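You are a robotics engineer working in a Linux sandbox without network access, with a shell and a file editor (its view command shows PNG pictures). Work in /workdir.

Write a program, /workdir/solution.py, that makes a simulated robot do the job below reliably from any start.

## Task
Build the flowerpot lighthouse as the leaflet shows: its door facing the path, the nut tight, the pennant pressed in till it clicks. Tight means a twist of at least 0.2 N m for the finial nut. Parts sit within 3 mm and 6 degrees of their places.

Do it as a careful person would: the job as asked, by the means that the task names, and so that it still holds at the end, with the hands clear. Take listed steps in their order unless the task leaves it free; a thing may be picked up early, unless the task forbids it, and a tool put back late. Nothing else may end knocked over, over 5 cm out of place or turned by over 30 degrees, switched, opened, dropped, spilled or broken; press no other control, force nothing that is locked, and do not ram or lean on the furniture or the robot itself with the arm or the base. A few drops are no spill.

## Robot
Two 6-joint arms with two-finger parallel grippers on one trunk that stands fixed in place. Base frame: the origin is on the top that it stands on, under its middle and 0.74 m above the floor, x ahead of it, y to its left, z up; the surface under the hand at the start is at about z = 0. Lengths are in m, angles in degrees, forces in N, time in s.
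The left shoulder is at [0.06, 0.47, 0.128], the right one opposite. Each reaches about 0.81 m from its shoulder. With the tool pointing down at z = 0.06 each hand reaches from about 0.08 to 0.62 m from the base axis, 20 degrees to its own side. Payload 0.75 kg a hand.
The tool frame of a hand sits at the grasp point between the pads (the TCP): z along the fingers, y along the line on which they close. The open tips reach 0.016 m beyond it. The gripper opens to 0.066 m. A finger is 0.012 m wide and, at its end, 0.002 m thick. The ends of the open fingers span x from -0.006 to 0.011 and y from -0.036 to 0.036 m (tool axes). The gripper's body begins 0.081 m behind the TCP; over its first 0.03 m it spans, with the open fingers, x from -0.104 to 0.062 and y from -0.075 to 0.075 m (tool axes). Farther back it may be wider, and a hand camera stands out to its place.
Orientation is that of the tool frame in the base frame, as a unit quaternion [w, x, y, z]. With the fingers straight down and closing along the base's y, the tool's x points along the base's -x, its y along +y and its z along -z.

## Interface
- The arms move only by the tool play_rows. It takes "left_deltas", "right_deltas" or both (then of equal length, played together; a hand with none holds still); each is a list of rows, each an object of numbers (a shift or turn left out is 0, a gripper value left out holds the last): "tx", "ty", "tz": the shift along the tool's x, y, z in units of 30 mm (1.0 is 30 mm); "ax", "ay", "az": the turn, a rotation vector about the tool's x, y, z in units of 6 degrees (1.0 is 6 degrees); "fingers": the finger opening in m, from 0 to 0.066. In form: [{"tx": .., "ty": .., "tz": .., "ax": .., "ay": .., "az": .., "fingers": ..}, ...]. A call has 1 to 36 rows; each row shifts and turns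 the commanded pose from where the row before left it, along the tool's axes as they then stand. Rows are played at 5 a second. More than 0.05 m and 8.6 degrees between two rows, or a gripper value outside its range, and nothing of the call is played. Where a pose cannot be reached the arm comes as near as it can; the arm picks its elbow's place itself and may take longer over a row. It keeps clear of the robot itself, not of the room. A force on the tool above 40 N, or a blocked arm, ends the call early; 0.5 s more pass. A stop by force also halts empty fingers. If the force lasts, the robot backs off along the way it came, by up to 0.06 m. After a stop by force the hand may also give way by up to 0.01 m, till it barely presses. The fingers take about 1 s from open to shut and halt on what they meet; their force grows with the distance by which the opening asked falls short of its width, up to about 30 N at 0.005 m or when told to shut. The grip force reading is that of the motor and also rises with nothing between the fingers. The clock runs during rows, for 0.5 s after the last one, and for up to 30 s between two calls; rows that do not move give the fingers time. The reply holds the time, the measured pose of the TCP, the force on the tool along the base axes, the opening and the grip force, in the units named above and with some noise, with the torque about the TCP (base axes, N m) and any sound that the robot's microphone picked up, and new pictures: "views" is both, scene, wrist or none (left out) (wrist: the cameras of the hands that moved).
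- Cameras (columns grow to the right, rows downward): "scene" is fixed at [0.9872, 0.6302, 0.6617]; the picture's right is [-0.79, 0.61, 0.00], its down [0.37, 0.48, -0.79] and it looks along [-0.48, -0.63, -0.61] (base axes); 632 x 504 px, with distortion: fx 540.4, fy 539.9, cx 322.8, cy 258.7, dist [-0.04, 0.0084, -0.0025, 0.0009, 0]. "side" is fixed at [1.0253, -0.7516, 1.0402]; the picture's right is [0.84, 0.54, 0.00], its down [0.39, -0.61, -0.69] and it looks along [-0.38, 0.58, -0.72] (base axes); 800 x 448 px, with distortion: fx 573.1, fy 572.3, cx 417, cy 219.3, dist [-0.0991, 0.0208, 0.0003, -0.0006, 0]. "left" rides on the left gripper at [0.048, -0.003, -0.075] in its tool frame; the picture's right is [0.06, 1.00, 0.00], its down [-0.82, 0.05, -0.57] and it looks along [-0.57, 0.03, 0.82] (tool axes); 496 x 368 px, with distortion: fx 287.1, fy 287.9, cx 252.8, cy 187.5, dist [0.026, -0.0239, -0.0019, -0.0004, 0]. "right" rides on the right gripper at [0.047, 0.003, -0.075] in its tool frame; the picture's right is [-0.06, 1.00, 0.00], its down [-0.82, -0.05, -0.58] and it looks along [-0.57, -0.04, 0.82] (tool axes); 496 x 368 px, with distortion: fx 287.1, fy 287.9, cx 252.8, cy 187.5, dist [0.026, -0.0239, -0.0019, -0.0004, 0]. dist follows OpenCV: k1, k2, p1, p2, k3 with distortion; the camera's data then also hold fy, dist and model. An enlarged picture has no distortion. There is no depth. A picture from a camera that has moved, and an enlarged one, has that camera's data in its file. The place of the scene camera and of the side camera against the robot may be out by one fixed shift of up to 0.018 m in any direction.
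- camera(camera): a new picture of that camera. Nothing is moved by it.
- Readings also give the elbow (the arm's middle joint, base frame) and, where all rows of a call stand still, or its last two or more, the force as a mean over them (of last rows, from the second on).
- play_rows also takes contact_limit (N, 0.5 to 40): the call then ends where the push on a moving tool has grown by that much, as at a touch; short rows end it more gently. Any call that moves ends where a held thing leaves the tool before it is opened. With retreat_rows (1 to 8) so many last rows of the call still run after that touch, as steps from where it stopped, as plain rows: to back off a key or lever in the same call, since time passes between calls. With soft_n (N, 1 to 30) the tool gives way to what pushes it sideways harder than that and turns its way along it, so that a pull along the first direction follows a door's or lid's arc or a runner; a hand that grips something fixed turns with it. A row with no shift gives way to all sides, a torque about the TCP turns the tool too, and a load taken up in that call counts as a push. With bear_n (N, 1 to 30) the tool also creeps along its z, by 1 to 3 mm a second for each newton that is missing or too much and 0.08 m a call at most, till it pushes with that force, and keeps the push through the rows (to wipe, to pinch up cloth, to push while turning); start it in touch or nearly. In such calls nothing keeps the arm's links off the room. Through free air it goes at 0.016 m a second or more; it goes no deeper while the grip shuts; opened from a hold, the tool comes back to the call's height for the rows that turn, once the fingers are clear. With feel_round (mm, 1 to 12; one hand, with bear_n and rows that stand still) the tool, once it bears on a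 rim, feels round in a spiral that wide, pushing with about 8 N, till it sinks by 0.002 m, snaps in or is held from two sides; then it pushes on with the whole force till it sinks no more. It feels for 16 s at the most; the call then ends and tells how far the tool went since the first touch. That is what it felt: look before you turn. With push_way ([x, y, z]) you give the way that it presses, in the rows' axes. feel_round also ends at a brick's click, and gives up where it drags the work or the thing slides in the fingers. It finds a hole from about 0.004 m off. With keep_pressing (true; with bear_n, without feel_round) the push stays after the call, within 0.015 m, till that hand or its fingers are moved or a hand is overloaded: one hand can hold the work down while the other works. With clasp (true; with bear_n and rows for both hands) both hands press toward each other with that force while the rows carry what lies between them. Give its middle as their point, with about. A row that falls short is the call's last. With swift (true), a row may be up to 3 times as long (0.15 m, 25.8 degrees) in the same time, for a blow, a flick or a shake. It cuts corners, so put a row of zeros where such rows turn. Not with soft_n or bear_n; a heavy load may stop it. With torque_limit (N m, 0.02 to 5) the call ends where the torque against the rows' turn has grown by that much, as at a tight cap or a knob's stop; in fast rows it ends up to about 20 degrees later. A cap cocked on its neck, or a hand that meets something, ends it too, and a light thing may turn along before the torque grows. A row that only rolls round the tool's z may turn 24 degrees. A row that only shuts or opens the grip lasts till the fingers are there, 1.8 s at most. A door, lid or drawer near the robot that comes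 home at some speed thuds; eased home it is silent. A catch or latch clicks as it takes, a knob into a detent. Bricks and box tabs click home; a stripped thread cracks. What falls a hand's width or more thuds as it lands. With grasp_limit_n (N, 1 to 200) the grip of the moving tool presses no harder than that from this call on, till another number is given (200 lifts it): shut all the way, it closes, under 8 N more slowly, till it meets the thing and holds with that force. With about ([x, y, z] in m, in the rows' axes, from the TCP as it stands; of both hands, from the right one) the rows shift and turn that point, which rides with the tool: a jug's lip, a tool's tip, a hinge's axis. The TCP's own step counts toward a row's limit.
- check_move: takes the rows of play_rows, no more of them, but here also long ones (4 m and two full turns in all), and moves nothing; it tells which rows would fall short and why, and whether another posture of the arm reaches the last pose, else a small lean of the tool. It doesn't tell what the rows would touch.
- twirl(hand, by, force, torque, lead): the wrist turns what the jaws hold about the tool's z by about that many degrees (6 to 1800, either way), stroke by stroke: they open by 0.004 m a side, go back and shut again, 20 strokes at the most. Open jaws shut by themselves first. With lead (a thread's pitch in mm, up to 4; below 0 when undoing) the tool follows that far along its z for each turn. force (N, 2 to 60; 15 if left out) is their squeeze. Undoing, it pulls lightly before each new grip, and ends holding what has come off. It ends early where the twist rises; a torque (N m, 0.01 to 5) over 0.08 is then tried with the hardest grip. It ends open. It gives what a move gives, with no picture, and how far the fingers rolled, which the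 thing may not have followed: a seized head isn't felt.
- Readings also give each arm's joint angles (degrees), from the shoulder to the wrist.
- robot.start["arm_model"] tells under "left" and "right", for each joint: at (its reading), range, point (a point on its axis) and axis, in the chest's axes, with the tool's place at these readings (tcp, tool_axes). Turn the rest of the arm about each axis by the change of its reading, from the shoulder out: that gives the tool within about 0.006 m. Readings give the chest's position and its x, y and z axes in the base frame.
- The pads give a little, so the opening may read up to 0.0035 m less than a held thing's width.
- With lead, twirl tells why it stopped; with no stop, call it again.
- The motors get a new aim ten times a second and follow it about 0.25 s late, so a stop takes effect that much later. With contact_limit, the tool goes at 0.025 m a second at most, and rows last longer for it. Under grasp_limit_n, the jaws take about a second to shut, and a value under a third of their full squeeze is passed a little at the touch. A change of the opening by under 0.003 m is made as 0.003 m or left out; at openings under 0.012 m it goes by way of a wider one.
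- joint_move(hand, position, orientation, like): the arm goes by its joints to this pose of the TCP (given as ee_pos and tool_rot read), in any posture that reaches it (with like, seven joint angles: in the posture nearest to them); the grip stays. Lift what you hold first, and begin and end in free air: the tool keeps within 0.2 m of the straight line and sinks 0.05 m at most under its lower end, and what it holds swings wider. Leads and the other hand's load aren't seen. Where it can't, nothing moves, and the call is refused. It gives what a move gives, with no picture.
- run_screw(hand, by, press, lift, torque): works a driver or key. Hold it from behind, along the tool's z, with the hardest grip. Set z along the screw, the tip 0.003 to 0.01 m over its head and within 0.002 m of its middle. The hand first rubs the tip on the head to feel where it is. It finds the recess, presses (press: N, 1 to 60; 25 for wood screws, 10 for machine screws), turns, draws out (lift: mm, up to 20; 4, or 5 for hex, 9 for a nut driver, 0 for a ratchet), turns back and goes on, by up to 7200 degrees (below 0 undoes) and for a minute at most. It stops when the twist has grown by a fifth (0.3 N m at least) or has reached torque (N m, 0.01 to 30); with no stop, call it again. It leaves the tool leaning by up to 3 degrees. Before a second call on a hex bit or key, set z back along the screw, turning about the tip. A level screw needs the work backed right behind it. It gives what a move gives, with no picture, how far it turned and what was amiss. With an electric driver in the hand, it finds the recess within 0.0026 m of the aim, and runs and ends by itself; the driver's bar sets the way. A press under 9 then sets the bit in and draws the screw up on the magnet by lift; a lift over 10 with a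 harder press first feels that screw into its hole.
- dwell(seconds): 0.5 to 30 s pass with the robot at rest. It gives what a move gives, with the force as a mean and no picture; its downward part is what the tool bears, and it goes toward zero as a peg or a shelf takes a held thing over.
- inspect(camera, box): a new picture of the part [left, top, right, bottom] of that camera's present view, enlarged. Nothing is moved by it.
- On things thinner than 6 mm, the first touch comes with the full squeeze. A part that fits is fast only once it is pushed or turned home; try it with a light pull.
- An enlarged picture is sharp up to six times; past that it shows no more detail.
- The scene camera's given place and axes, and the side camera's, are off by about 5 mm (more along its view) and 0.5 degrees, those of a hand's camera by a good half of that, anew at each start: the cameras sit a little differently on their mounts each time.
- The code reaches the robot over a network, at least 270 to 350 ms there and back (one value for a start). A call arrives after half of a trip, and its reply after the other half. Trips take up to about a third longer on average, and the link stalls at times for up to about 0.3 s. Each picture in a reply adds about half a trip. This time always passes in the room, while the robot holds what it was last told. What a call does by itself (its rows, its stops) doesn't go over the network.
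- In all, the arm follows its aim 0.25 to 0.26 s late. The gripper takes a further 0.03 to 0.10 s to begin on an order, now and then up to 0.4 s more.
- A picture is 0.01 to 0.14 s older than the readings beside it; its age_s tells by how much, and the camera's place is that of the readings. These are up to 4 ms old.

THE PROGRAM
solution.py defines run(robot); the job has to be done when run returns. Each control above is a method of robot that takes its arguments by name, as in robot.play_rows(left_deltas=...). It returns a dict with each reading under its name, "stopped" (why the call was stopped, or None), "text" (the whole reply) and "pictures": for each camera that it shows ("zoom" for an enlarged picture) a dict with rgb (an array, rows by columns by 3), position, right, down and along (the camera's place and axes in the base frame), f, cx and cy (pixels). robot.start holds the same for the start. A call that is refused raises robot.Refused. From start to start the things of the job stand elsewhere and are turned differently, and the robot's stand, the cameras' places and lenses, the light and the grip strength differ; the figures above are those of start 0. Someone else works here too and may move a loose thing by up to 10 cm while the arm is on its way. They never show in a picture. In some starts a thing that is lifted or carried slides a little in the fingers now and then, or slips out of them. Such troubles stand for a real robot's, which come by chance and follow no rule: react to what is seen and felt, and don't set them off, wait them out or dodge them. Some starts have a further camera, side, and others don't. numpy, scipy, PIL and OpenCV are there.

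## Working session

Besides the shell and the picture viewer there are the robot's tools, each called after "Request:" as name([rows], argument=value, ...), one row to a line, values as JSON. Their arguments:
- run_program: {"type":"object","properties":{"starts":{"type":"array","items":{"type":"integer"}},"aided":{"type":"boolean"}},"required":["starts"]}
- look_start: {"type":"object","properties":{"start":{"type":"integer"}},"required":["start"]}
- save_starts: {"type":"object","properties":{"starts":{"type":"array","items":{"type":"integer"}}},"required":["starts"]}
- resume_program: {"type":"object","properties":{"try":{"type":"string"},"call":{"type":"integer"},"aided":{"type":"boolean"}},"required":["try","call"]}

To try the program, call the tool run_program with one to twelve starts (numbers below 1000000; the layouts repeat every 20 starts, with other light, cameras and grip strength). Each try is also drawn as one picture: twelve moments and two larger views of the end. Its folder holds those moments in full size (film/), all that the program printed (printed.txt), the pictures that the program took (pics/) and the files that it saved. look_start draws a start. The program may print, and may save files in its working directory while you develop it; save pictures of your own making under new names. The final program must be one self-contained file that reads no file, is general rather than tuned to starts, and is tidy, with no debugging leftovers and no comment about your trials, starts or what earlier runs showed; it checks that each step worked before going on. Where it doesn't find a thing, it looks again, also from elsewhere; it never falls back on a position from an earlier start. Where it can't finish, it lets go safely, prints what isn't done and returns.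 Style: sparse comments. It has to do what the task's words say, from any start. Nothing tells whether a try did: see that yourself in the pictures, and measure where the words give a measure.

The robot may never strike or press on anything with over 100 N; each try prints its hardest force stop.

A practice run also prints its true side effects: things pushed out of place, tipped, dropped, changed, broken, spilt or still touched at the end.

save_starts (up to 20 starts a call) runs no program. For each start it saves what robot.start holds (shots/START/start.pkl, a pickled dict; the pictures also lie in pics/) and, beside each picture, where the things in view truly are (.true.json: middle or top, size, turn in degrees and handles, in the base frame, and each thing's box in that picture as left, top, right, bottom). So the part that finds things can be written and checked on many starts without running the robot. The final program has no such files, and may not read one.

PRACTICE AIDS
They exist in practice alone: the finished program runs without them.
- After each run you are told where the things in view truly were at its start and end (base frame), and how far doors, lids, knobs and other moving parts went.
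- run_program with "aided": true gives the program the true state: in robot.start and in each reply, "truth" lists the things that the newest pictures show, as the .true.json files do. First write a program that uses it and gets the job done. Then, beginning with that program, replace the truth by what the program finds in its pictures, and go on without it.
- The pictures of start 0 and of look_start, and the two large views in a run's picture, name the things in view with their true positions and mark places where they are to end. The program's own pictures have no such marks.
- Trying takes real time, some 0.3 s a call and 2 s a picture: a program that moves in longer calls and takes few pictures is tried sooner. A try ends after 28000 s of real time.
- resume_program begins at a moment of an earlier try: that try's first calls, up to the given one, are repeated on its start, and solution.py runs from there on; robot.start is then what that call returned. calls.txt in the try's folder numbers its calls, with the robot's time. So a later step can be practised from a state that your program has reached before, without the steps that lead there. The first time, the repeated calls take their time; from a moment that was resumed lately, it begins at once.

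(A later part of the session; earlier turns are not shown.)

```bash
cd /workdir; cat src/c_vision.py
```

```text
# ---------------------------------------------------------------- fitting shapes to pictures

PAINTS = {  # log brightness, red against blue, green against both; then their spreads
    "table": (5.1, -0.24, 0.02, 0.28, 0.16, 0.04), "wood": (5.1, 0.39, 0.11, 0.26, 0.11, 0.045),
    "green": (4.7, 0.19, 0.65, 0.3, 0.11, 0.08), "pine": (4.05, 0, 0.68, 0.3, 0.18, 0.17),
    "clay": (5.05, 0.62, -0.15, 0.25, 0.14, 0.07), "white": (5.1, 0.07, 0.02, 0.35, 0.11, 0.04),
    "red": (4.45, 1.02, -1, 0.38, 0.24, 0.25), "cream": (5.05, 0.3, 0.12, 0.38, 0.17, 0.045),
    "black": (4.0, 0.06, 0, 0.5, 0.16, 0.05), "yellow": (4.55, 1.4, 0.8, 0.41, 0.5, 0.35),
    "birch": (4.8, 0.29, 0.01, 0.36, 0.18, 0.05), "blue": (4.65, -0.82, -0.14, 0.28, 0.25, 0.07),
    "brass": (4.75, 0.8, 0.35, 0.48, 0.36, 0.16), "brown": (4.65, 0.53, 0.01, 0.35, 0.14, 0.05),
}
LAYER = {paint: 8 + k for k, paint in enumerate(PAINTS)}


@functools.cache
def likeness():
    """For every colour, at six bits a channel, how likely each paint is."""
    r, g, b = np.log(np.indices((64, 64, 64), np.float32).reshape(3, -1) * 4 + 11.5)
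    tone = np.c_[(r + g + b) / 3, r - b, 2 * g - r - b]
    odds = np.array([(1 + np.sum(((tone - p[:3]) / p[3:]) ** 2, 1) / 8) ** -5.5 / np.prod(p[3:]) ** 0.5
                     for p in np.float32(list(PAINTS.values()))])
    return (255 * np.sqrt(odds / (odds.max(0) + 0.02))).astype(np.uint8)


class Frame:
    """The pose of a camera, of a hand or, with a shape, of a thing; it rides along with its parent."""

    def __init__(self, at, shape=None, name="", parent=None):
        self.shape, self.name, self.parent = shape, name, parent
        self.pose = at

    @property
    def pose(self):
        return self.parent.pose @ self.local if self.parent else self.local

    @pose.setter
    def pose(self, at):
        self.local = inv(self.parent.pose) @ at if self.parent else np.array(at)

    @property
    def middle(self):
        return carry(self.pose, self.shape.middle) if self.shape else self.pose[:3, 3]

    def ride(self, parent):
        at, self.parent = self.pose, parent
        self.pose = at

    def lineage(self):
        return [self] + (self.parent.lineage() if self.parent else [])

    def distance(self, points):
        at = self.pose
        return self.shape.distance((points - at[:3, 3]) @ at[:3, :3])


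def covariance(sigma, axes=np.eye(3), lever=np.zeros(3)):
    """The covariance of a frame's nudge, from standard deviations along some axes at a point away from its origin."""
    T = np.block([[axes, np.cross(lever, axes.T).T], [np.zeros((3, 3)), axes]]) * sigma
    return T @ T.T


def camera_pose(picture):
    axes = np.c_[picture["right"], picture["down"], picture["along"]]
    return pose(Rotation.from_matrix(axes).as_matrix(), picture["position"])


class View:
    """An undistorted picture, its camera's frame and the things that are known to stand in the way."""

    def __init__(self, picture, camera, screens=()):
        self.camera, self.screens = camera, list(screens)
        self.f = np.array([picture["f"], picture.get("fy", picture["f"])])
        self.c = np.array([picture["cx"], picture["cy"]])
        self.rgb = np.ascontiguousarray(picture["rgb"])
        if picture.get("dist") is not None:
            K = np.array([[self.f[0], 0, self.c[0]], [0, self.f[1], self.c[1]], [0, 0, 1]])
            self.rgb = cv2.undistort(self.rgb, K, np.array(picture["dist"], float))
        self.size = np.array(self.rgb.shape[1::-1])
        self.cache = {}

    def frozen(self):
        """This view, no longer tied to the arms."""
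        self.screens = [Frame(screen.pose, screen.shape) for screen in self.screens]
        self.camera = Frame(self.camera.pose) if self.camera.parent else self.camera
        return self

    @property
    def eye(self):
        return self.camera.pose[:3, 3]

    def local(self, points):
        return (points - self.eye) @ self.camera.pose[:3, :3]

    def project(self, points):
        p = self.local(points)
        return p[..., :2] / np.maximum(p[..., 2:], 1e-3) * self.f + self.c

    def ray(self, pixel):
        return unit(self.camera.pose[:3, :3] @ np.r_[(pixel - self.c) / self.f, 1])

    def on_level(self, pixel, z):
        ray = self.ray(pixel)
        return self.eye + ray * (z - self.eye[2]) / ray[2]

    def shows(self, points, margin=3):
        u = self.project(points)
        return ((u > margin) & (u < self.size - 1 - margin)).all(-1) & (self.local(points)[..., 2] > 0.02)

    def pixel(self, point):
        """The width of a pixel at that point."""
        return max(self.local(point)[2], 0.04) / self.f[0]

    def tone(self):
        """Log brightness and two colour differences, so that an edge counts alike in light and shade."""
        if "tone" not in self.cache:
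            rgb = cv2.GaussianBlur(self.rgb.astype(np.float32), (0, 0), 0.8)
            rgb += 0.25 * rgb.mean() + 5
            mix = np.array([[0.3, 0.45, 0.25], [0.8, -0.8, 0], [0.35, 0.35, -0.7]], np.float32)
            self.cache["tone"] = cv2.transform(np.log(rgb, out=rgb), mix)
        return self.cache["tone"]

    def layers(self, level):
        """Edge strength in eight directions and the likeness to each paint, shrunk by 2 ** level."""
        if level not in self.cache:
            if level == 0:
                maps = np.empty((8 + len(PAINTS), *self.size[::-1]), np.uint8)
                for top in range(0, self.size[1], 128):
                    band, skip = slice(max(top - 3, 0), top + 131), min(top, 3)
                    maps[:, top:top + 128] = self.band_layers(band)[:, skip:skip + 128]
            else:
                maps = np.array([cv2.pyrDown(cv2.dilate(m, np.ones((3, 3))) if k < 8 else m)
                                 for k, m in enumerate(self.layers(level - 1))])
            self.cache[level] = maps
        return self.cache[level]

    def band_layers(self, band):
        gx, gy = (cv2.Sobel(self.tone()[band], cv2.CV_32F, *d, scale=1 / 8) for d in ((1, 0), (0, 1)))
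        xx, xy, yy = (cv2.transform(a * b, np.ones((1, 3))) for a, b in ((gx, gx), (gx, gy), (gy, gy)))
        power = xx + yy + 1e-9
        strength = 255 * power / (power + self.faint() ** 2)
        c2, s2 = (xx - yy) / power, 2 * xy / power
        edges = [(strength * np.maximum(c2 * float(np.cos(a)) + s2 * float(np.sin(a)), 0)).astype(np.uint8)
                 for a in np.arange(8) * np.pi / 4]
        colour = (cv2.GaussianBlur(self.rgb[band], (0, 0), 0.8) >> 2) @ np.array([4096, 64, 1], np.int32)
        return np.array(edges + [table[colour] for table in likeness()])

    def read(self, level, layer, x, y):
        maps = self.layers(level)
        x, y = ((u / 2 ** level + 0.5).astype(np.int32).clip(0, n - 1) for u, n in zip((x, y), maps.shape[:0:-1]))
        return maps[layer, y, x] / np.float32(255)

    def nearby(self, level, layer, points, radius):
        """The most that a layer shows round each point."""
        width = 2 * int(radius / self.pixel(points.mean(0)) / 2 ** level + 0.5) + 1
        most = cv2.dilate(self.layers(level)[layer], np.ones((width, width)))
        x, y = (self.project(points) / 2 ** level + 0.5).astype(int).clip(0, np.array(most.shape[::-1]) - 1).T
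        return most[y, x] / 255

    def faint(self):
        """The step in tone per pixel that just stands out from the grain."""
        if "faint" not in self.cache:
            grain = np.median(norm(np.diff(self.tone()[::4], axis=1), axis=2))
            self.cache["faint"] = float(0.012 + 2.5 * grain)
        return self.cache["faint"]

    def unhidden(self, points, things, own=None):
        keep = self.shows(points)
        for thing in list(things) + self.screens:
            k = np.flatnonzero(keep)
            ray, to = unit(points[k] - self.eye), thing.middle - self.eye
            k = k[to @ to - (ray @ to) ** 2 < thing.shape.size ** 2]
            if len(k):
                back = inv(thing.pose)
                depth = 0.3 * MM if thing is own else -0.2 * MM
                keep[k] = ~thing.shape.hides(carry(back, points[k]), carry(back, self.eye), depth)
        return keep

    def outline(self, thing, others=(), count=260):
        """Points on the visible edges of a thing, and the edges' normals in the picture."""
        if not self.shows(thing.middle, -thing.shape.size / self.pixel(thing.middle)):
            return np.zeros((0, 3)), np.zeros((0, 2))
        pitch = max(3 * self.pixel(thing.middle), thing.shape.size * 16 / count)
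        points, tangents = thing.shape.outline(carry(inv(thing.pose), self.eye), pitch)
        points, tangents = carry(thing.pose, points), tangents @ thing.pose[:3, :3].T
        keep = self.unhidden(points, [thing] + [o for o in others if o is not thing], thing)
        keep &= np.abs(np.sum(tangents * unit(points - self.eye), 1)) < 0.97
        points, tangents = points[keep], tangents[keep]
        along = unit(self.project(points + tangents * 1e-4) - self.project(points))
        return points, along[:, ::-1] * [1, -1]

    def painted(self, thing, others=(), count=60):
        """Points on the visible faces of a thing, and the layers of their paints."""
        points, normals, paints = thing.shape.skin(thing.shape.size / 8)
        points, normals = carry(thing.pose, points), normals @ thing.pose[:3, :3].T
        facing = np.sum(normals * unit(self.eye - points), 1) * np.isin(paints, list(PAINTS))
        k = np.flatnonzero(facing > np.arange(len(points)) * 0.618 % 1 * max(facing.clip(0).sum() / count, 1))
        k = k[self.unhidden(points[k], [thing] + [o for o in others if o is not thing], thing)]
        return points[k], np.array([LAYER[paint] for paint in paints[k]], int)

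    def cues(self, thing, others=(), count=120):
        """Points of a thing, and the layers that should be bright where they fall."""
        (edges, normals), (faces, paints) = self.outline(thing, others, count), self.painted(thing, others, count / 3)
        ways = np.round(np.arctan2(normals[:, 1], normals[:, 0]) * 8 / np.pi).astype(int) % 8
        return np.vstack([edges, faces]), np.r_[ways, paints]

    def find_edges(self, points, normals, reach):
        """For each point the offset in pixels of the likeliest edge along its normal, and how clear that is."""
        steps = np.arange(-np.ceil(reach) - 2, np.ceil(reach) + 3)
        line = self.project(points)[:, None] + normals[:, None] * steps[:, None]
        across = normals[:, None, ::-1] * [1.3, -1.3]
        tone = sum(cv2.remap(self.tone(), (line + k * across).astype(np.float32), None, cv2.INTER_LINEAR,
                             borderMode=cv2.BORDER_REPLICATE) for k in (-1, 0, 1)) / 3
        slope = norm(tone[:, 2:] - tone[:, :-2], axis=2) / 2
        before, mid, after, steps = slope[:, :-2], slope[:, 1:-1], slope[:, 2:], steps[2:-2]
        clear = mid ** 2 / (mid ** 2 + self.faint() ** 2) * ((mid >= before) & (mid > after))
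        best = np.arange(len(points)), np.argmax(clear * mid ** 0.25 * np.exp(-(steps / reach) ** 2), 1)
        fine = (after - before)[best] / (2 * (2 * mid - before - after)[best].clip(1e-6))
        return steps[best[1]] + fine.clip(-0.5, 0.5), clear[best]

    def pull(self, points, normals):
        """How fast each point moves along its normal in the picture as it moves in space."""
        p = self.local(points)
        n = normals * self.f / p[:, 2:]
        return np.c_[n, -np.sum(n * p[:, :2], 1) / p[:, 2]] @ self.camera.pose[:3, :3].T


def sway(frame, thing, view):
    """1 where moving the frame moves the thing in the view, -1 where it moves the camera, else 0."""
    return (frame in thing.lineage()) - (frame in view.camera.lineage())


def fit(things, views, free, others=(), reaches=(6, 4, 3, 2), means=None):
    """Moves the free frames (frame: spread or covariance of its prior) till the things lie on the views' edges."""
    slot = {frame: slice(6 * k, 6 * k + 6) for k, frame in enumerate(free)}
    means = {frame: frame.local for frame in free} | (means or {})
    prior = block_diag(*[inv(s if s.ndim == 2 else covariance(s)) for s in free.values()])
    for reach in reaches:
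        rows, offsets, weights = [np.zeros((0, len(prior)))], [[]], [[]]
        for view, thing in itertools.product(views, things):
            signs = {f: sway(f, thing, view) for f in free}
            if not any(signs.values()):
                continue
            points, normals = view.outline(thing, [*things, *others])
            if len(points) < 6:
                continue
            offset, clear = view.find_edges(points, normals, reach)
            pull, row = view.pull(points, normals), np.zeros((len(points), len(prior)))
            for frame, sign in signs.items():
                if sign:
                    row[:, slot[frame]] = sign * np.c_[pull, np.cross(points - frame.pose[:3, 3], pull)]
            noise = 0.5 + (0.15 * MM / view.pixel(thing.middle)) ** 2
            rows.append(row)
            offsets.append(offset)
            weights.append(clear / noise / (1 + len(points) / 60))
        J, offset, weight = np.vstack(rows), np.concatenate(offsets), np.concatenate(weights)
        home = np.concatenate([gap(f.pose, f.parent.pose @ means[f] if f.parent else means[f]) for f in free])
        step = np.zeros(len(prior))
        for scale in reach * np.array([1, 0.6, 0.4, 0.3]) + 0.3:
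            w = weight / (1 + ((offset - J @ step) / scale) ** 2) ** 2
            H = J.T @ (J * w[:, None]) + prior
            step = np.linalg.solve(H, J.T @ (w * offset) + prior @ home)
        for frame in sorted(free, key=lambda f: -len(f.lineage())):
            frame.pose = nudged(frame.pose, step[slot[frame]])
    doubt = inv(H)
    return {frame: doubt[s, s] for frame, s in slot.items()}


def match(things, views, others=()):
    """The share of some things' visible edges that the views bear out, and how many points of them were in view."""
    hits = [np.zeros(0)]
    for thing, view in itertools.product(things, views):
        points, normals = view.outline(thing, others)
        if len(points):
            offset, clear = view.find_edges(points, normals, 3)
            hits.append(clear * np.exp(-(offset / (1.2 + 0.25 * MM / view.pixel(thing.middle))) ** 2))
    hits = np.concatenate(hits)
    return hits.sum() / (len(hits) + 10), len(hits)


def borne_out(things, views, others=()):
    """Like the match, but what is hidden gets the benefit of the doubt."""
    share, count = match(things, views, others)
    return share + 5 / (count + 10)


def tint(thing, views, others=()):
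    """How well the colours of a thing's visible faces are borne out."""
    if thing.shape.clear:
        return 0.7
    seen = [np.array([0.5])]
    for view in views:
        points, layers = view.painted(thing, others)
        seen.append(view.read(0, layers, *view.project(points).T))
    return np.concatenate(seen).mean()


def find_door(pot, views, others):
    """Turns the large pot's pose to where its blue door is seen, or else can hide; tells whether it was seen."""
    ring = (rz(np.arange(360) * DEG) @ DOOR_MIDLINE.T).transpose(0, 2, 1).reshape(-1, 3)
    points, normals = carry(pot.pose, ring), unit(unit(ring * [1, 1, 0]) + 0.23 * UP) @ pot.pose[:3, :3].T
    votes, weight = np.zeros(len(ring)), np.full(len(ring), 0.1)
    for view in views:
        w = (np.sum(normals * unit(view.eye - points), 1) - 0.25).clip(0) * MM / view.pixel(pot.middle)
        w *= view.unhidden(points, [t for t in others if t is not pot])
        x, y = view.project(points).round().clip(0, view.size - 1).astype(int).T
        red, _, blue = np.log(view.rgb[y, x] + 10.0).T
        votes, weight = votes + w * np.clip((blue - red - 0.35) / 0.25, -1, 1), weight + w
    profile = votes.reshape(360, -1).sum(1) / weight.reshape(360, -1).sum(1)
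    apart = np.abs(wrap(np.subtract.outer(*[np.arange(360) * DEG] * 2)))
    score = np.clip((16.5 * DEG - apart) / (2 * DEG), 0, 1) @ profile / 31
    seen = score.max() > 0.35
    turn = np.argmax(score if seen else score + 0.1 * np.cos(apart) @ profile / 100 - 0.1 * apart[0]) * DEG
    say("   door", round(score.max(), 2), round(wrap(turn) / DEG))  # DEV
    pot.pose = pot.pose @ pose(rz(turn))
    return seen


def hunt(frame, things, views, sigma, others=(), tries=600):
    """A coarse random search for the pose of one frame, a thing's or a camera's."""
    centre, sets = frame.middle, []
    for view in views:
        moving = [t for t in things if sway(frame, t, view)]
        found = [view.cues(t, [*things, *others]) for t in moving]
        if sum(len(p) for p, _ in found) > 5:
            points, layers = (np.concatenate(x) for x in zip(*found))
            k = RNG.permutation(len(points))[:300]
            pull = [view.pull(points[k], np.tile(axis, (len(k), 1))) for axis in np.eye(2)]
            J = np.array([np.c_[g, np.cross(points[k] - centre, g)] for g in pull]) * sway(frame, moving[0], view)
            sets.append((view, view.project(points[k]).T, (J * sigma).astype(np.float32), layers[k]))
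    if not sets:
        return
    cloud = RNG.normal(size=(3 * tries, 6)).astype(np.float32)
    cloud[0], width = 0, 0.4
    while True:
        score, blur = -0.004 * np.sum(cloud ** 2, 1), 0
        for view, u, J, layers in sets:
            jitter = width * np.sqrt(np.mean(J ** 2) * 6)
            level, blur = int(np.clip(np.log2(jitter / 1.2), 0, 4)), max(blur, jitter)
            seen = view.read(level, layers, u[0] + cloud @ J[0].T, u[1] + cloud @ J[1].T)
            score += seen.sum(1) / sum(len(s[3]) for s in sets)
        best = cloud[np.argsort(-score)[:tries // 25]]
        if blur < 1.2:
            break
        width *= 0.6
        cloud = np.vstack([best, best[RNG.integers(len(best), size=tries)]
                           + (RNG.normal(size=(tries, 6)) * width).astype(np.float32)])
    step = best[0] * sigma
    frame.pose = shifted(turned_about(frame.pose, rot(step[3:]), centre), step[:3])


def locate(frame, things, views, sigma, others=(), rounds=2, enough=0.75):
    """Searches for one frame's pose and fits it; keeps the best of some rounds and tells how well that matches."""
    start, best = frame.local, (-1, frame.local)
    for k in range(rounds + 1):
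        frame.local = start
        if k:
            hunt(frame, things, views, sigma, others)
        fit(things, views, {frame: sigma * 1.5}, others, means={frame: start})
        scores, counts = np.array([match([t], [v for v in views if sway(frame, t, v)], [*things, *others])
                                   for t in things]).T
        best = max(best, (scores @ counts / (counts.sum() + 1e-9), frame.local), key=lambda b: b[0])
        if best[0] > enough:
            break
    frame.local = best[1]
    return best[0]


# ---------------------------------------------------------------- searching the table

UPS = {  # the directions in a thing that can point up when it is at rest
    "hut": [UP, (1, 0, 0), (0, 1, 0), (-13, 0, -16), (1, 0, 3), (0, 1, 3)],
    "pennant": [UP] + [(-0.2, y, z) for y in (-1, 1) for z in (-0.3, 0, 0.3)],
} | dict.fromkeys(FIXTURES := ("base", "board", "leaflet", "rack"), [UP])
TWO_ENDED = ("spacer", "bead", "tube")
FLAT = np.array([1, 1, 0.02, 0.01, 0.01, 1])


def resting(name):
    tilts = np.array((0, 20, 90) if name in TWO_ENDED else (0, 20, 75, 105, 180)) * DEG
    for up in UPS.get(name, ry(tilts) @ UP):
        up = unit(np.array(up, float))
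        count = 24 if name in UPS else 1 if abs(up[2]) > 0.99 else 8 if up[2] > 0.5 else 16
        yield from rz(np.arange(count) * 2 * np.pi / count) @ swing(up, UP)


def lowest(shape, R):
    """Where a shape's origin is when it rests, so turned, on a floor with its middle over the origin."""
    return -R @ shape.middle * [1, 1, 0] - UP * (shape.skin(shape.size / 8)[0] @ R[2]).min()


def flipped(thing):
    return thing.pose @ turned_about(np.eye(4), ry(np.pi), thing.shape.middle)


def floor_under(points, things):
    z = np.zeros(len(points))
    for thing in things:
        if thing.name in ("board", "rack", "base"):
            low, high = thing.shape.solids[0].box
            local = carry(inv(thing.pose), points)[:, :2]
            z[((local > low[:2]) & (local < high[:2])).all(1)] = thing.pose[2, 3] + high[2]
    return z


def lay_flat(thing, others):
    """Sets a thing that seems to stand upright squarely on its floor; tells whether it did."""
    floor = floor_under(thing.middle[None], [t for t in others if t is not thing and thing.name != "board"])[0]
    if upright := tilt_of(thing.pose) < 5 * DEG and abs(thing.pose[2, 3] - floor) < 7 * MM:
        thing.pose = pose(rz(yaw_of(thing.pose)), (*thing.pose[:2, 3], floor))
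    return upright


def quality(thing, views, others=()):
    edges, count = match([thing] + [t for t in others if t.parent is thing], views, others)
    return edges ** 0.6 * tint(thing, views, others) ** 0.4 * count / (count + 8)


def search(name, views, area, others=(), tries=8):
    """The likeliest poses of a thing that rests somewhere in an area, as (quality, frame), the best first."""
    shape = SHAPES[name]
    step, skin = max(shape.size / 10, 2.5 * MM), shape.skin(shape.size / 8)
    levels = [int(np.clip(np.log2(step / view.pixel(np.array([0.5, 0, 0]))) + 0.3, 0, 5)) for view in views]
    spots = grid(*area, step)
    spots[:, 2] = floor_under(spots, others)
    middles = spots + UP * min(np.ptp(shape.box, axis=0).min() / 2, 0.02)
    solid = [t for t in others if t.name not in ("board", "rack")]
    seen = np.array([view.unhidden(middles, solid) for view in views])
    keep = seen.any(0)
    if not shape.clear:
        paints = [LAYER[p] for p in PAINTS if np.mean(skin[2] == p) > 0.08]
        near = [[view.nearby(level, paint, middles, radius) for paint in paints]
                for radius in (shape.size / 4, shape.size) for view, level in zip(views, levels)]
        inner, outer = np.reshape(near, (2, len(views), len(paints), -1)) > 0.55
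        keep &= (inner.any(1) | ~seen).all(0) & (outer & seen[:, None]).any(0).all(0)
    for thing in solid:
        keep &= thing.distance(middles) > 3 * MM
    cells, hits = (spots[:, :2] // 0.12) @ [100, 1], []
    for cell, R in itertools.product(np.unique(cells[keep]), list(resting(name))):
        k = np.flatnonzero(keep & (cells == cell))
        offset = lowest(shape, R)
        sample, score = Frame(pose(R, spots[k].mean(0) + offset), shape), 0
        for view, level, visible in zip(views, levels, seen):
            points, layers = view.cues(sample, (), 70)
            u = view.project(spots[k] + offset + R @ shape.middle)
            du = view.project(points) - view.project(sample.middle)
            share = view.read(level, layers, u[:, :1] + du[:, 0], u[:, 1:] + du[:, 1]).sum(1) / (len(du) + 3)
            score = score + np.where(visible[k], share, 0.45)
        hits.append((score.max(), pose(R, spots[k[score.argmax()]] + offset)))
    sigma, found, begun = spread(step / MM * 0.7, 8) * (FLAT if name in FIXTURES else 1), [], []
    for _, at in sorted(hits, key=lambda h: -h[0]):
        thing = Frame(at, shape, name)
        if sum(norm(thing.middle - middle) < shape.size * 0.7 for middle in begun) < tries / 2:
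            begun.append(thing.middle)
            hunt(thing, [thing], views, sigma, others, 300)
            fit([thing], views, {thing: sigma}, others)
            if name in TWO_ENDED and thing.pose[2, 2] < 0:
                thing.pose = flipped(thing)
            found.append((quality(thing, views, others), thing))
            if len(found) == tries:
                break
    return sorted(found, key=lambda f: -f[0])
```

```bash
cd /workdir; cat src/d_arm.py; cat dev/harness.py; cat l.sh
```

```text
# ---------------------------------------------------------------- the arms

LIMITS = np.array([[-170, -100, 24, -168, -100, -168], [170, 67, 170, 168, 121, 168]]) * DEG
LINK_MASS = (0, 0.8, 0.79, 0.32, 0.41, 0.75)
LINK_MIDDLE = np.array([(0, 0, 0), (20, 0, 200), (0, 0, 105), (0, 0, 50), (0, 0, 47), (-20, 0, -90)]) * MM
UPPER_ARM, WIDE = np.array([0.05955, 0, 0.3]), 0.066


class Chain:
    """An arm's joints, with the small errors that calibration finds."""

    def __init__(self, sign, errors=np.zeros(12)):
        self.sign, self.offsets = sign, errors[:6]
        self.root = nudged(pose(p=(0.06, -sign * 0.47, 0.128)), errors[6:12])

    def links(self, q):
        q, s = q + self.offsets, self.sign
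        steps = (pose(rz(s * q[0])), pose(ry(q[1])), pose(ry(q[2]), UPPER_ARM), pose(rz(s * q[3]), 0.2 * UP),
                 pose(ry(q[4]), 0.1 * UP), pose(rz(s * q[5]), 0.2 * UP))
        return list(itertools.accumulate(steps, np.matmul, initial=self.root))[1:]

    def tool(self, q):
        return self.links(q)[-1]

    def jacobian(self, q):
        links = self.links(q)
        axes = np.array([M[:3, k] * (self.sign if k == 2 else 1) for M, k in zip(links, (2, 1, 1, 2, 1, 2))])
        return np.c_[np.cross(axes, links[-1][:3, 3] - np.array(links)[:, :3, 3]), axes].T

    def weight(self, q):
        """The torque of the arm's own weight on each joint."""
        links, axes = self.links(q), self.jacobian(q)[3:].T
        middles = np.array([carry(M, c) for M, c in zip(links, LINK_MIDDLE)])
        return np.array([np.cross(LINK_MASS[j:] @ (middles[j:] - links[j][:3, 3]), -9.81 * UP) @ axes[j]
                         for j in range(6)])

    def solve(self, M):
        """The joint angles for one tool pose or many, with the forearm rolled least; NaN where out of reach."""
        M = inv(self.root) @ M
        x, y, z = np.moveaxis(M[..., :3, 3] - 0.2 * M[..., :3, 2], -1, 0)
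        upper, crook, span = 0.30585, 0.19595, np.clip(np.sqrt(x * x + y * y + z * z), 0.05, 0.6058)
        waist = np.arctan2(y, x)
        elbow = np.arccos((span ** 2 - upper ** 2 - 0.09) / (0.6 * upper)) + crook
        shoulder = (np.arctan2(np.hypot(x, y), z) - crook
                    - np.arccos((span ** 2 + upper ** 2 - 0.09) / (2 * span * upper)))
        W = ry(-shoulder - elbow) @ rz(-waist) @ M[..., :3, :3]
        roll, twist = np.arctan2(W[..., 1, 2], W[..., 0, 2]), np.arctan2(W[..., 2, 1], -W[..., 2, 0])
        bend, s = np.arccos(W[..., 2, 2].clip(-1, 1)), self.sign
        q = wrap(np.stack([np.stack([s * waist, shoulder, elbow, s * (roll + k * np.pi), bend * (1 - 2 * k),
                                     s * (twist + k * np.pi)], -1) for k in (0, 1)]) - self.offsets)
        cost = np.where(((q > LIMITS[0]) & (q < LIMITS[1])).all(-1), np.abs(q[..., 3]) - 0.5 * np.sign(q[..., 4]), 9)
        return np.where(cost.min(0)[..., None] < 9, np.where((cost[0] < cost[1])[..., None], *q), np.nan)

    def refine(self, M, q, rounds=3):
        """Joint angles near q for a tool pose; at a straight wrist the place is kept rather than the turn."""
        w = 1 / spread(1, 1)
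        for _ in range(rounds):
            J = self.jacobian(q) * w[:, None]
            q = q + np.linalg.solve(J.T @ J + 20 * np.eye(6), J.T @ (gap(self.tool(q), M) * w))
        return q


def leaning(point, heading, lean):
    """A tool pose with the fingers closing level, leaning from straight down toward a heading."""
    return pose(rz(heading) @ ry(np.pi - lean), point)


def eased(length):
    """Shares of a move from row to row, for a move that is so many full rows long."""
    n = int(length + min(length, 2)) + 1
    speed = np.minimum(np.minimum(np.arange(n) + 1, n - np.arange(n)), 3)
    return np.cumsum(speed) / speed.sum()


SAG = np.array([0, 0.13, 0.11, 0.6, 0.35, 0]) * DEG
SLACK = np.array([0.25, 0.55, 0.45, 0.15, 0.1, 0.25]) * DEG
STIFFNESS = np.array([100, 250, 215, 62, 150, 50])
ERROR_SPREAD = np.r_[[2 * DEG] * 6, spread(8, 0.5), spread(4, 0.6)]


class Link:
    """The robot's controls, with a record of what its microphone has picked up."""

    def __init__(self, robot):
        self.robot, self.start, self.heard, self.arms = robot, robot.start, "", []

    def call(self, control, **arguments):
        try:
            reply = getattr(self.robot, control)(**arguments)
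        except self.robot.Refused as refusal:
            raise Trouble(f"{control} was refused: {refusal}") from None
        self.heard += str(reply.get("heard", ""))
        return reply


class Arm:
    """One arm with its soft joints, its camera and what it holds."""

    def __init__(self, link, name):
        self.link, self.name, self.sign = link, name, 1 if name == "right" else -1
        self.nominal, self.chain = Chain(self.sign), Chain(self.sign)
        self.errors, self.bias, self.push, self.sightings = np.zeros(18), np.zeros(6), np.zeros(3), []
        self.hand, self.held = Frame(np.eye(4), PALM, "hand"), None
        self.fingers = {side: Frame(np.eye(4), shape, "finger", self.hand) for side, shape in FINGERS.items()}
        self.links = {k: Frame(np.eye(4), shape, "arm") for k, shape in LINKS.items()}
        self.body = [self.hand, *self.fingers.values(), *self.links.values()]
        self.shoulder = self.nominal.root[:3, 3]
        self.note(link.start)
        self.aim, self.adrift = self.q + self.droop(self.q), False
        self.camera = Frame(camera_pose(link.start["pictures"][name]), parent=self.hand)
        self.mount, self.mount_seen = self.camera.local, None

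    def note(self, reply):
        q = np.delete(reply[self.name + "_joint angles"], 2) * DEG
        J = self.nominal.jacobian(q)[:3]
        miss = reply[self.name + "_ee_pos"] - self.nominal.tool(q)[:3, 3]
        self.q = q + J.T @ np.linalg.solve(J @ J.T + 0.02 * np.eye(3), miss)
        self.opening, self.force, self.moment = (np.array(reply[f"{self.name}_{reading}"])[()]
                                                 for reading in ("opening", "ft_force", "moment"))
        self.arrange(self.q, self.opening)

    def arrange(self, q, opening):
        links = self.chain.links(q)
        self.hand.local = links[-1]
        for k, link in self.links.items():
            link.local = links[k]
        for side, finger in self.fingers.items():
            finger.local = pose(p=(0, side * opening / 2, 0))

    def bearing(self, point):
        return np.arctan2(point[1] - self.shoulder[1], point[0] - self.shoulder[0])

    def reach(self, M):
        return norm((M[:3, 3] - self.shoulder)[:2])

    def solve(self, M):
        q = self.chain.solve(M)
        return None if np.isnan(q[0]) else q

    # ------------------------------------------------------------ moving

    def droop(self, q):
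        return self.bias - SAG * self.nominal.weight(q) + self.push @ self.nominal.jacobian(q)[:3] / STIFFNESS

    def play(self, aims, fingers=None, **limits):
        for k in range(0, len(aims), 36):
            tools, rows = [self.nominal.tool(aim) for aim in (self.aim, *aims[k:k + 36])], []
            for step in inv(tools[:-1]) @ tools[1:]:
                step = np.r_[step[:3, 3] / 0.03, rotvec(step[:3, :3]) / (6 * DEG)]
                rows.append(dict(zip(("tx", "ty", "tz", "ax", "ay", "az"), step.tolist())))
            if fingers is not None:
                rows[0]["fingers"] = float(np.clip(fingers, 0, WIDE))
            reply = self.link.call("play_rows", **{self.name + "_deltas": rows}, **limits)
            self.aim = aims[k:k + 36][-1]
            self.note(reply)
            if reply["stopped"]:
                for arm in self.link.arms:  # a stop sets both arms' commands to where they are
                    arm.note(reply)
                    arm.aim, arm.push, arm.adrift = arm.q, np.zeros(3), True
                self.play([self.q + self.droop(self.q)])
                raise Trouble(f"the {self.name} arm stopped: {reply['stopped']}")
            if "out of reach" in reply["text"]:  # the command was altered; the motors' torques tell how
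                torques = np.r_[self.force, self.moment] @ self.nominal.jacobian(self.q)
                self.aim, self.adrift = self.q - SAG * self.nominal.weight(self.q) - torques / STIFFNESS, True

    def anchor(self):
        """Sets the commanded pose outright, so that no error gathers in it from row to row."""
        if self.adrift:
            self.bias = np.zeros(6)
            self.aim, self.adrift = self.q + self.droop(self.q), False
        M = self.nominal.tool(self.aim)
        self.note(self.link.call("joint_move", hand=self.name, position=M[:3, 3].tolist(),
                                 orientation=np.roll(Rotation.from_matrix(M[:3, :3]).as_quat(), 1).tolist(),
                                 like=np.insert(self.aim / DEG, 2, 0).tolist()))

    def follow(self, path, fingers=None, learn=0.6, **limits):
        """Plays joint angles, leading each joint by its sag and friction; in free air it learns what that lacks."""
        way, aims = np.zeros(6), []
        for before, q in zip([self.q, *path], path):
            way = np.clip(way + (q - before) / (0.05 * DEG), -1, 1)
            aims.append(q + self.droop(q) + SLACK * way)
        self.play(aims + [aims[-1]] * 2 + [aims[-1] - 0.7 * SLACK * way], fingers, **limits)
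        miss = self.chain.refine(self.chain.tool(path[-1]), self.q, 1) - self.q
        JOINTS(self, aims[-1], way, path[-1], learn)  # DEV
        self.bias = np.clip(self.bias + learn * np.abs(way) * miss, -1.5 * DEG, 1.5 * DEG)

    def straight(self, goal, pace):
        start, q, path = self.hand.pose, self.q, []
        d = gap(start, goal)
        for t in eased(max(norm(d[:3]) / pace, norm(d[3:]) / (5 * DEG))):
            path.append(q := self.chain.refine(nudged(start, d * t), q))
        return path

    def slide(self, goal, pace=12 * MM, **how):
        self.follow(self.straight(goal, pace), **how)

    def lower(self, goal):
        """Comes down till what is held rests at its goal."""
        for beyond in (3 * MM, 5 * MM, 8 * MM):
            self.slide(shifted(goal, -UP * beyond), 3 * MM, learn=0)
            if self.hand.pose[2, 3] < goal[2, 3] + 1.5 * MM:
                break

    def swivel(self, M, axis, angle, sink=0, **how):
        """Turns the hand from a pose about an upright axis."""
        q, path = self.q, []
        for t in eased(abs(angle) / (4 * DEG)):
            path.append(q := self.chain.refine(shifted(turned_about(M, rz(angle * t), axis), -UP * sink * t), q))
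        self.follow(path, **how)

    def sweep(self, a, b, pace=30 * MM):
        tools = [self.chain.tool(a + (b - a) * t) for t in np.linspace(0, 1, 7)]
        steps = np.array([gap(A, B) for A, B in zip(tools, tools[1:])]) * 6
        rows = max(norm(steps[:, :3], axis=1).max() / pace, norm(steps[:, 3:], axis=1).max() / (6 * DEG),
                   np.abs(b - a).max() / (8 * DEG))
        return [a + (b - a) * t for t in eased(rows)]

    def settle(self, goal, across=0.7 * MM, height=1.5 * MM, turn=1.2 * DEG, point=None, tries=7):
        """Corrects the tool till a point on it is that near its goal; the wrist, which rubs least, does the fine work."""
        point = np.zeros(3) if point is None else carry(inv(self.hand.pose), point)
        limit = np.r_[across, across, height, [turn] * 3]
        for _ in range(tries):
            at = self.hand.pose
            miss = np.r_[carry(goal, point) - carry(at, point), gap(at, goal)[3:]] / limit
            if max(norm(miss[:2]), abs(miss[2]), norm(miss[3:])) < 1:
                return True
            J = self.chain.jacobian(self.q)
            J[:3] += np.cross(J[3:].T, at[:3, :3] @ point).T
            J /= limit[:, None]
            for joints in ([3, 4], [0, 3, 4, 5], [0, 2, 3, 4, 5], [0, 1, 2, 3, 4, 5]):
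                step, part = np.zeros(6), J[:, joints]
                step[joints] = np.linalg.solve(part.T @ part + 30 * np.eye(len(joints)), part.T @ miss)
                if norm(miss - J @ step) < 0.65:
                    break
            self.follow([self.q + step * t for t in eased(norm(miss * limit) / 0.02)])
        return False

    def bear(self, force):
        """Changes the force with which the tool presses on what it rests on, without moving on."""
        steps, aim = eased(norm(force - self.push) / 2), self.aim
        change = (force - self.push) @ self.nominal.jacobian(self.q)[:3] / STIFFNESS
        self.push = force
        self.play([aim + change * t for t in steps] + [aim + change] * 2)

    def grip(self, opening, force=None):
        self.play([self.aim] * (1 if opening else 3), opening, **({"grasp_limit_n": force} if force else {}))

    # ------------------------------------------------------------ seeing

    def view(self, others=()):
        picture = self.link.call("camera", camera=self.name)["pictures"][self.name]
        return View(picture, self.camera, [*self.fingers.values(), *others])

    def calibrate(self):
        """Fits the errors of the joints, the stand and the camera's mount to where the camera was found to be."""
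        for _ in range(4):
            chain, mount = Chain(self.sign, self.errors), nudged(self.mount, self.errors[12:])
            terms = []
            if self.mount_seen:
                terms.append((np.eye(6, 18, 12), gap(mount, self.mount_seen[0]), self.mount_seen[1]))
            for q, seen, doubt in self.sightings:
                tool = chain.tool(q)
                eye = tool @ mount
                J = np.hstack([chain.jacobian(q), np.eye(6), block_diag(tool[:3, :3], tool[:3, :3])])
                J[:3, :6] += np.cross(J[3:, :6].T, eye[:3, 3] - tool[:3, 3]).T
                J[:3, 9:12] = np.cross(np.eye(3), eye[:3, 3] - self.shoulder).T
                terms.append((J, gap(eye, seen), doubt + covariance(spread(0.4, 0.1))))
            H, pull = np.diag(ERROR_SPREAD ** -2), -self.errors * ERROR_SPREAD ** -2
            for J, miss, doubt in terms:
                W = inv(doubt)
                W /= 1 + miss @ W @ miss / 30
                H, pull = H + J.T @ W @ J, pull + J.T @ W @ miss
            self.errors = self.errors + np.linalg.solve(H, pull)
        self.chain, self.camera.local = Chain(self.sign, self.errors), nudged(self.mount, self.errors[12:])
        self.arrange(self.q, self.opening)

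    def sighted(self, doubt):
        """Holds for now to where the pictures put the hand, and learns from that if its doubt is given."""
        hand, eye = self.hand.pose, self.camera.pose
        if doubt is not None:
            T = np.eye(6)
            T[:3, 3:] = np.cross(np.eye(3), eye[:3, 3] - hand[:3, 3]).T
            self.sightings.append((self.q, eye, T @ doubt @ T.T))
            self.calibrate()
        self.chain.root = hand @ inv(self.chain.tool(self.q)) @ self.chain.root
        self.arrange(self.q, self.opening)

    def find_fingers(self):
        """Fits the camera's mount to the fingers in its picture, open and nearly shut."""
        if len(self.sightings) > 2:
            return
        fingers, axes = list(self.fingers.values()), block_diag(*[self.hand.pose[:3, :3]] * 2)
        self.camera.local, doubt = self.mount_seen or (self.mount, covariance(ERROR_SPREAD[12:]))
        doubt = axes @ doubt @ axes.T
        for opening in (WIDE, 0.024):
            self.grip(opening)
            view, start = self.view(), self.camera.local
            score = locate(self.camera, fingers, [view], np.sqrt(np.diag(doubt)) + spread(0.5, 0.1), rounds=3)
            doubt = fit(fingers, [view], {self.camera: doubt}, (), (3, 2), {self.camera: start})[self.camera]
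            LOG(None, "fingers", self, [view], fingers, score, gap(self.mount, self.camera.local))  # DEV
        self.mount_seen = self.camera.local, axes.T @ doubt @ axes
        self.calibrate()


# ================================================================ DEV harness
import pickle,time,os,sys,traceback,glob
np.set_printoptions(precision=1,suppress=True,linewidth=200,legacy="1.25")
NAMES={'lighthouse base':'base','large tower pot':'large','medium tower pot':'medium','small tower pot':'small','wooden spacer':'spacer','gallery saucer':'saucer','lamp bead':'bead','lantern tube':'tube','lantern roof':'roof','toy hut':'hut','toy tree':'tree','finial nut':'nut','blue pennant':'pennant','ware board':'board','leaflet':'leaflet'}
class Proxy:
    def __init__(s,r,n=0): s.r,s.n,s.start,s.clock,s.truth,s.last=r,n,r.start,0,{},None; s.take(r.start)
    def take(s,rep):
        s.clock=rep.get('clock',s.clock); s.last=rep if 'left_moment' in rep else s.last
        if rep.get('truth'): s.truth=rep['truth']
    def __getattr__(s,k):
        f=getattr(s.r,k)
        if k=='Refused': return f
        def g(**kw):
            rep=f(**kw); s.n+=1; s.take(rep)
            snd=[l for l in rep.get('text','').split('\n') if not l.startswith(('clock','left_','right_','chest','left joints','right joints','truth')) and k not in('camera','inspect')]
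            if snd or rep.get('stopped'): say('   !!',[l[:200] for l in snd][:3],rep.get('stopped'))
            return rep
        return g
PX=[None]; LOGF=[None]; NPIC=[0]
def say(*a):
    if LOGF[0] is None: LOGF[0]=open('log.txt','a')
    p=PX[0]; print('[%d %.0fs]'%((p.n,p.clock) if p else (0,0)),*a,file=LOGF[0],flush=True)
def dev_overlay(view,things,others=(),size=None):
    im=view.rgb[:,:,::-1].copy(); g=np.clip(110/im.mean(),1,2.2); im=(255*(im/255.)**(1/g**0.8)).astype(np.uint8)
    for t in things:
        p,n=view.outline(t,[*things,*others],120)
        for u in view.project(p): cv2.circle(im,tuple(int(x*16) for x in u),14,(0,255,0) if t.name!='finger' else (255,0,255),-1,cv2.LINE_AA,4)
    return cv2.resize(im,None,fx=400/im.shape[0],fy=400/im.shape[0],interpolation=cv2.INTER_AREA)
def dev_save(tag,views,things,others=()):
    os.makedirs('dbg',exist_ok=True); im=np.hstack([dev_overlay(v,things,others) for v in views]); NPIC[0]+=1
    name='%04d_%s'%(PX[0].n if PX[0] else NPIC[0],tag); cv2.putText(im,name,(4,16),0,0.55,(0,255,255),1,cv2.LINE_AA); cv2.imwrite('dbg/'+name+'.jpg',im)
def LOG(room,tag,arm,views,things,score,d):
    sc={t.name:round(float(s),2) for t,s in score.items()} if isinstance(score,dict) else round(float(score),2)
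    say('  ',tag,arm.name if arm else '',sc,'moved',d/spread(1,1))
    dev_save(tag,views,list(dict.fromkeys([*things,*(room.named('base') if room else []),*(arm.fingers.values() if arm else [])])),room.things if room else ())
def JOINTS(arm,aim,way,goal,learn):
    with open('joints.txt','a') as f: print(arm.sign,learn,int(arm.held is not None),*np.r_[aim,way,goal,arm.q,arm.aim,arm.force,arm.moment,arm.push].round(6),file=f)
class Pk(pickle.Pickler):
    def persistent_id(s,o):
        if isinstance(o,Proxy): return ('robot',)
        if isinstance(o,type) and globals().get(o.__name__) is o and o.__module__==Proxy.__module__: return ('class',o.__name__)
        if isinstance(o,Place): return ('none',)
        if isinstance(o,Shape):
            for k,v in SHAPES.items():
                if v is o: return ('SHAPES',k)
            for k,v in LINKS.items():
                if v is o: return ('LINKS',k)
            for k,v in FINGERS.items():
                if v is o: return ('FINGERS',k)
            if o is PALM: return ('class','PALM')
class Up(pickle.Unpickler):
    def persistent_load(s,p): return None if p[0]=='none' else PX[0] if p[0]=='robot' else globals()[p[1]] if p[0]=='class' else globals()[p[0]][p[1]]
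def CHECK(state,label):
    with open('ck_%04d_%s.pkl'%(PX[0].n,label),'wb') as f: Pk(f,2).dump(state)
    say('== checkpoint',label)
def RESTORE(path):
    PX[0].n=int(os.path.basename(path)[3:7]); B=Up(open(path,'rb')).load()
    return B
def true_things(T):
    out=[]
    for t in T:
        if t['name'] in NAMES and 'size' in t and not any(norm(np.array(t['centre'])-o.t['centre'])<1e-6 for o in out) and abs(t['centre'][1])<0.6:
            n=NAMES[t['name']]; s=SHAPES[n]; R=rz(t['yaw']*DEG); c=np.array(t['centre'],float)-UP*0.0005
            f=Frame(pose(R,c-R@s.middle),s,n); f.t=t; out.append(f)
    return out
def aided_survey(room):
    T=list(PX[0].start['truth'])
    for a in room.arms: room.travel(a,a.solve(leaning(a.shoulder*[1,1,0]+[0.27,0,0.3],0,10*DEG)),WIDE)
    wide=[]
    for p in((0.52,-0.28,0.02),(0.52,0,0.08),(0.52,0.27,0.02)):
        for n in room.cameras: wide.append(room.zoom(n,np.array(p),0.2)); T+=PX[0].truth
    th=room.things=true_things(T)
    big=room.named('base','board'); up=[t for t in th if t.t['tilt']==0 and t.name not in('tube','board','base','leaflet')]
    m0={c:c.pose for c in room.cameras.values()}|{t:t.pose for t in th}
    for c in room.cameras.values(): say('cam',locate(c,big+up,[v for v in wide if v.camera is c],spread(10,0.4),rounds=3,enough=0.6))
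    fr={c:spread(15,0.6) for c in room.cameras.values()}|{t:np.r_[[1*MM]*2,.3*MM,1e-4,1e-4,1*DEG] for t in big+up}
    fit(big+up,wide,fr,means=m0); fit(big+up,wide,fr,means=m0)
    for t in th:
        if t.t['tilt']>0:
            views=room.watch(np.array(t.t['centre']),0.05); best=None; cen=np.array(t.t['centre'])
            for a in np.arange(0,360,30)*DEG:
              for sp in ((0,) if t.name not in('pennant',) else (90,-90)):
                R=rot(np.array([np.cos(a),np.sin(a),0])*t.t['tilt']*DEG)@rz(t.t['yaw']*DEG if t.name!='pennant' else a+(sp+90)*DEG)
                t.pose=pose(R,cen-R@t.shape.middle); hunt(t,[t],views,spread(2,8),th,200); fit([t],views,{t:spread(2,8)},th); s=match([t],views,th)[0]
                if best is None or s>best[0]: best=s,t.pose
            t.pose=best[1]
    say('things',[(t.name,round(match([t],wide,th)[0],2)) for t in th]); dev_save('survey',wide[:3],th); dev_save('survey2',wide[3:],th)
def TRUE(name):
    T=[t for t in PX[0].truth if NAMES.get(t['name'])==name and 'size' in t]
    return [(np.array(t['centre'])*1000,t['yaw'],t['tilt']) for t in T]
def REVIEWED(room,thing,views,edges,colour,count):
    with open('review.txt','a') as f: print(PX[0].n,thing.name,round(edges,2),round(colour,2),count,file=f)
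    if count>30 and (edges<0.4 or colour<0.33): say('   ALARM',thing.name,round(edges,2),round(colour,2),count); dev_save('alarm',views,[thing],room.things)
def FOUND(room,thing,was,score,views):
    say('   find',thing.name,round(score,2),thing.middle/MM,round(tilt_of(thing.pose)/DEG),'was',carry(was,thing.shape.middle)/MM,TRUE(thing.name)); dev_save('find',views,[t for t in room.lost if thing in t.lineage()],room.things)
real_run=run
def run(robot):
    PX[0]=Proxy(robot); t0=time.process_time()
    try: dev_main(PX[0])
    except Exception: say(traceback.format_exc()); print(traceback.format_exc()[-600:])
    print('cpu',time.process_time()-t0)
def SURVEYED(room,views):
    say('surveyed',[(t.name,round(quality(t,views,room.things),2),round(tilt_of(t.pose)/DEG)) for t in room.things],'lost',[t.name for t in room.lost])
    if PX[0] and len(views)<3:
        os.makedirs('dbg',exist_ok=True)
        for k,v in enumerate(views):
            im=v.rgb[:,:,::-1].copy()
            for t in room.things:
                for u in v.project(v.outline(t,room.things)[0]): cv2.circle(im,tuple(int(x) for x in u),1,(0,255,0),-1)
            cv2.imwrite('dbg/%04d_survey%d.jpg'%(PX[0].n,k),im)
#!/bin/bash
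# l.sh run [grep -v pattern] : compact log
grep -v "checkp" /workdir/runs/$1*/log.txt | grep -v "${2:-observe}" | sed 's/array//g; s/[()]//g; s/  */ /g; s/\[ /[/g; s/ \]/]/g; s/\(\.[0-9][0-9]\)[0-9]\{4,\}/\1/g; s/\.,/,/g; s/\.0,/,/g' | cut -c1-${3:-170}
```

```bash
cd /workdir; ls runs | tail -25; for r in 037_start4 037_start18 037_start8; do echo "=== $r"; ./l.sh $r | grep -n -B8 -A12 "TROUBLE" | cut -c1-200 | head -70; done
```

```text
032_start8
032_start9
033_start0
034_start0
035_start0
036_start0
036_start11
036_start12
036_start13
036_start14
036_start16
036_start19
036_start3
036_start5
036_start9
037_start1
037_start10
037_start15
037_start17
037_start18
037_start2
037_start4
037_start6
037_start7
037_start8
=== 037_start4
61-[153 308s] left at [-0.1 0. 0.2] 0.24
62-[153 308s] DONE hut [-0.1 0. 0.2] 0.33 179.98
63-[159 308s] door 0.76 -140
64-[159 308s] PLAN large right 1.6 lean 47 0 54.0 200 200 [433. -19.3 23.2]
65-[165 329s] door 0.71 0
66-[167 336s] at grasp [0.4 0.4 0.7 -0. -0.1 0.] [1.6 0.6 0.8]
67-[168 338s] shut 58.99 56.0 [1.5 1.9 1.1] 13.2
68-[169 340s] !! ['stopped in row 6 right hand: the held thing left the tool; the commanded pose is now the measured one'] stopped in row 6 right hand: the held thing left t
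69:[170 341s] TROUBLE the right arm stopped: stopped in row 6 right hand: the held thing left the tool; the commanded pose is now the measured one ['persist', 'mount', 'move
70-[181 354s] find large 0.79 [420.7 -317. 38.7] 0 was [422.8 -317.2 83.4] [[422, -320, 40.], 87, 0]
71-[183 354s] door 0.72 -133
72-[183 354s] PLAN large right 1.6 lean 47 0 54.0 200 200 [433. -19.3 23.2]
73-[193 381s] ALARM large 0.06 0.14 212
74-[195 381s] find large 0.26 [430.2 -343. 38.8] 107 was [420.7 -317. 38.7] [[434, -379, 40.], 98, 0]
75-[197 381s] find large 0.76 [432.7 -376.8 38.7] 0 was [420.7 -317. 38.7] [[434, -379, 40.], 98, 0]
76-[201 381s] door 0.79 -166
77-[201 381s] PLAN large right 1.7 lean 47 0 54.0 200 200 [433. -19.3 23.2]
78-[206 402s] door 0.79 -1
79-[208 409s] at grasp [-0.9 -0.3 -0.6 -0.1 0.4 -0.] [-1. -0.6 0.]
80-[209 410s] shut 59.4 56.0 [-0.8 0. -0.5] 13.0
81-[214 419s] seen [0. -1.1 77.2] 0.47 [1. 0.9 -1.3]
=== 037_start18
42-[76 160s] shut 7.7 7.8 [1. -0.9 2.2] 28.2
43-[78 165s] lifted [0.2 -0.2 -2.3 -0. 0.2 0.1] [-1. -0.1 -6.8]
44-[89 187s] base [2.5 -1.9 0.1 -0. 0. 0.3]
45-[89 187s] PLAN tree left 0.3 lean 30 0 25.0 260 110 [508.7 24.4 10.2]
46-[100 214s] at grasp [0.3 -0. 0.9 -0.2 -0.5 0.] [0.9 -1. 0.6]
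47-[101 216s] shut 24.9 26.0 [0.3 0.9 0.9] 13.3
48-[106 225s] seen [-1. 0.1 22.1] 0.79 [1.8 -0.7 0.6]
49-[121 255s] !! ['stopped in row 1 left hand: the held thing left the tool; the commanded pose is now the measured one'] stopped in row 1 left hand: the held thing left the
50:[122 256s] TROUBLE the left arm stopped: stopped in row 1 left hand: the held thing left the tool; the commanded pose is now the measured one ['persist', 'r', 'recover', 
51-[131 271s] ALARM base 0.34 0.86 449
52-[133 271s] find base 0.82 [445.4 -7.1 115.1] 0 was [443.3 -5.1 115.4] [[444, -11, 116.], -172, 0]
53-[135 271s] find tree 0.85 [512.4 20.8 41.5] 0 was [509. 25.6 76.7] [[511, 17, 43.], 87, 0]
54-[135 271s] DONE tree [-0.6 0.2 0.3] 0.26 -148.80
55-[139 271s] PLAN hut left 0.5 lean 40 0 18.0 90 90 [373.4 -5.5 22.3]
56-[146 294s] at grasp [0. 0.4 0.5 -0.1 -0.2 -0.2] [-2. -0.1 0.7]
57-[147 296s] shut 31.5 32.0 [-3.6 1.1 0.6] 12.8
58-[152 306s] seen [-1. 1.7 25.] 0.49 [0.2 -0.6 0.5]
59-[163 323s] seen [-0.3 -0.5 3.8] 0.20 [0.8 -1.3 1.]
60-[167 328s] seen [-0.3 0.1 -8.9] 0.25 [0.2 0. 1.6]
61-[167 328s] seat [-0.3 0.1 0.1] [0.2 0. 1.6]
62-[173 337s] left at [0.2 0.3 0.2] 0.53
=== 037_start8
60-[159 330s] left at [0.3 0.2 0.2] 0.02
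61-[159 330s] DONE hut [0.3 0.2 0.2] 0.14 1.10
62-[165 330s] door 0.9 -150
63-[165 330s] PLAN large right 1.9 lean 47 0 54.0 270 260 [443.5 -41.4 23.4]
64-[171 353s] door 0.9 0
65-[174 362s] at grasp [-0.3 -0.8 -1. 0. 0. -0.1] [0.9 0. 0.6]
66-[175 364s] shut 60.69 56.0 [0.1 -1. 2.4] 12.1
67-[176 366s] !! ['stopped in row 9 right hand: the held thing left the tool; the commanded pose is now the measured one'] stopped in row 9 right hand: the held thing left t
68:[177 367s] TROUBLE the right arm stopped: stopped in row 9 right hand: the held thing left the tool; the commanded pose is now the measured one ['persist', 'mount', 'move
69-[188 382s] find large 0.79 [436.7 -257.5 38.8] 0 was [441.6 -263.2 94.6] [[434, -263, 40.], 173, 0]
70-[190 382s] door 0.9 -148
71-[190 382s] PLAN large right 1.9 lean 47 0 54.0 260 260 [443.5 -41.4 23.4]
72-[195 399s] door 0.89 0
73-[198 408s] at grasp [-0.5 0.4 1. 0.5 0.1 0.4] [-1. -0.4 0.2]
74-[199 410s] shut 58.4 56.0 [0.2 0.6 1.2] 12.2
75-[204 418s] seen [2.3 2. 80.5] 0.34 [-2.7 -2.7 -1.2]
76-[214 435s] seen [-0.6 -0.5 4.5] 0.58 [1.8 1.2 0.3]
77-[218 441s] seen [0.8 -0.3 -11.5] 0.79 [0.6 0.4 -2.7]
78-[220 451s] seat [0.7 -0.2 0.4] [0.3 -0.8 1.3]
79-[226 457s] left at [0.5 -0.6 0.] 0.23
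80-[228 457s] door 0.88 1
```

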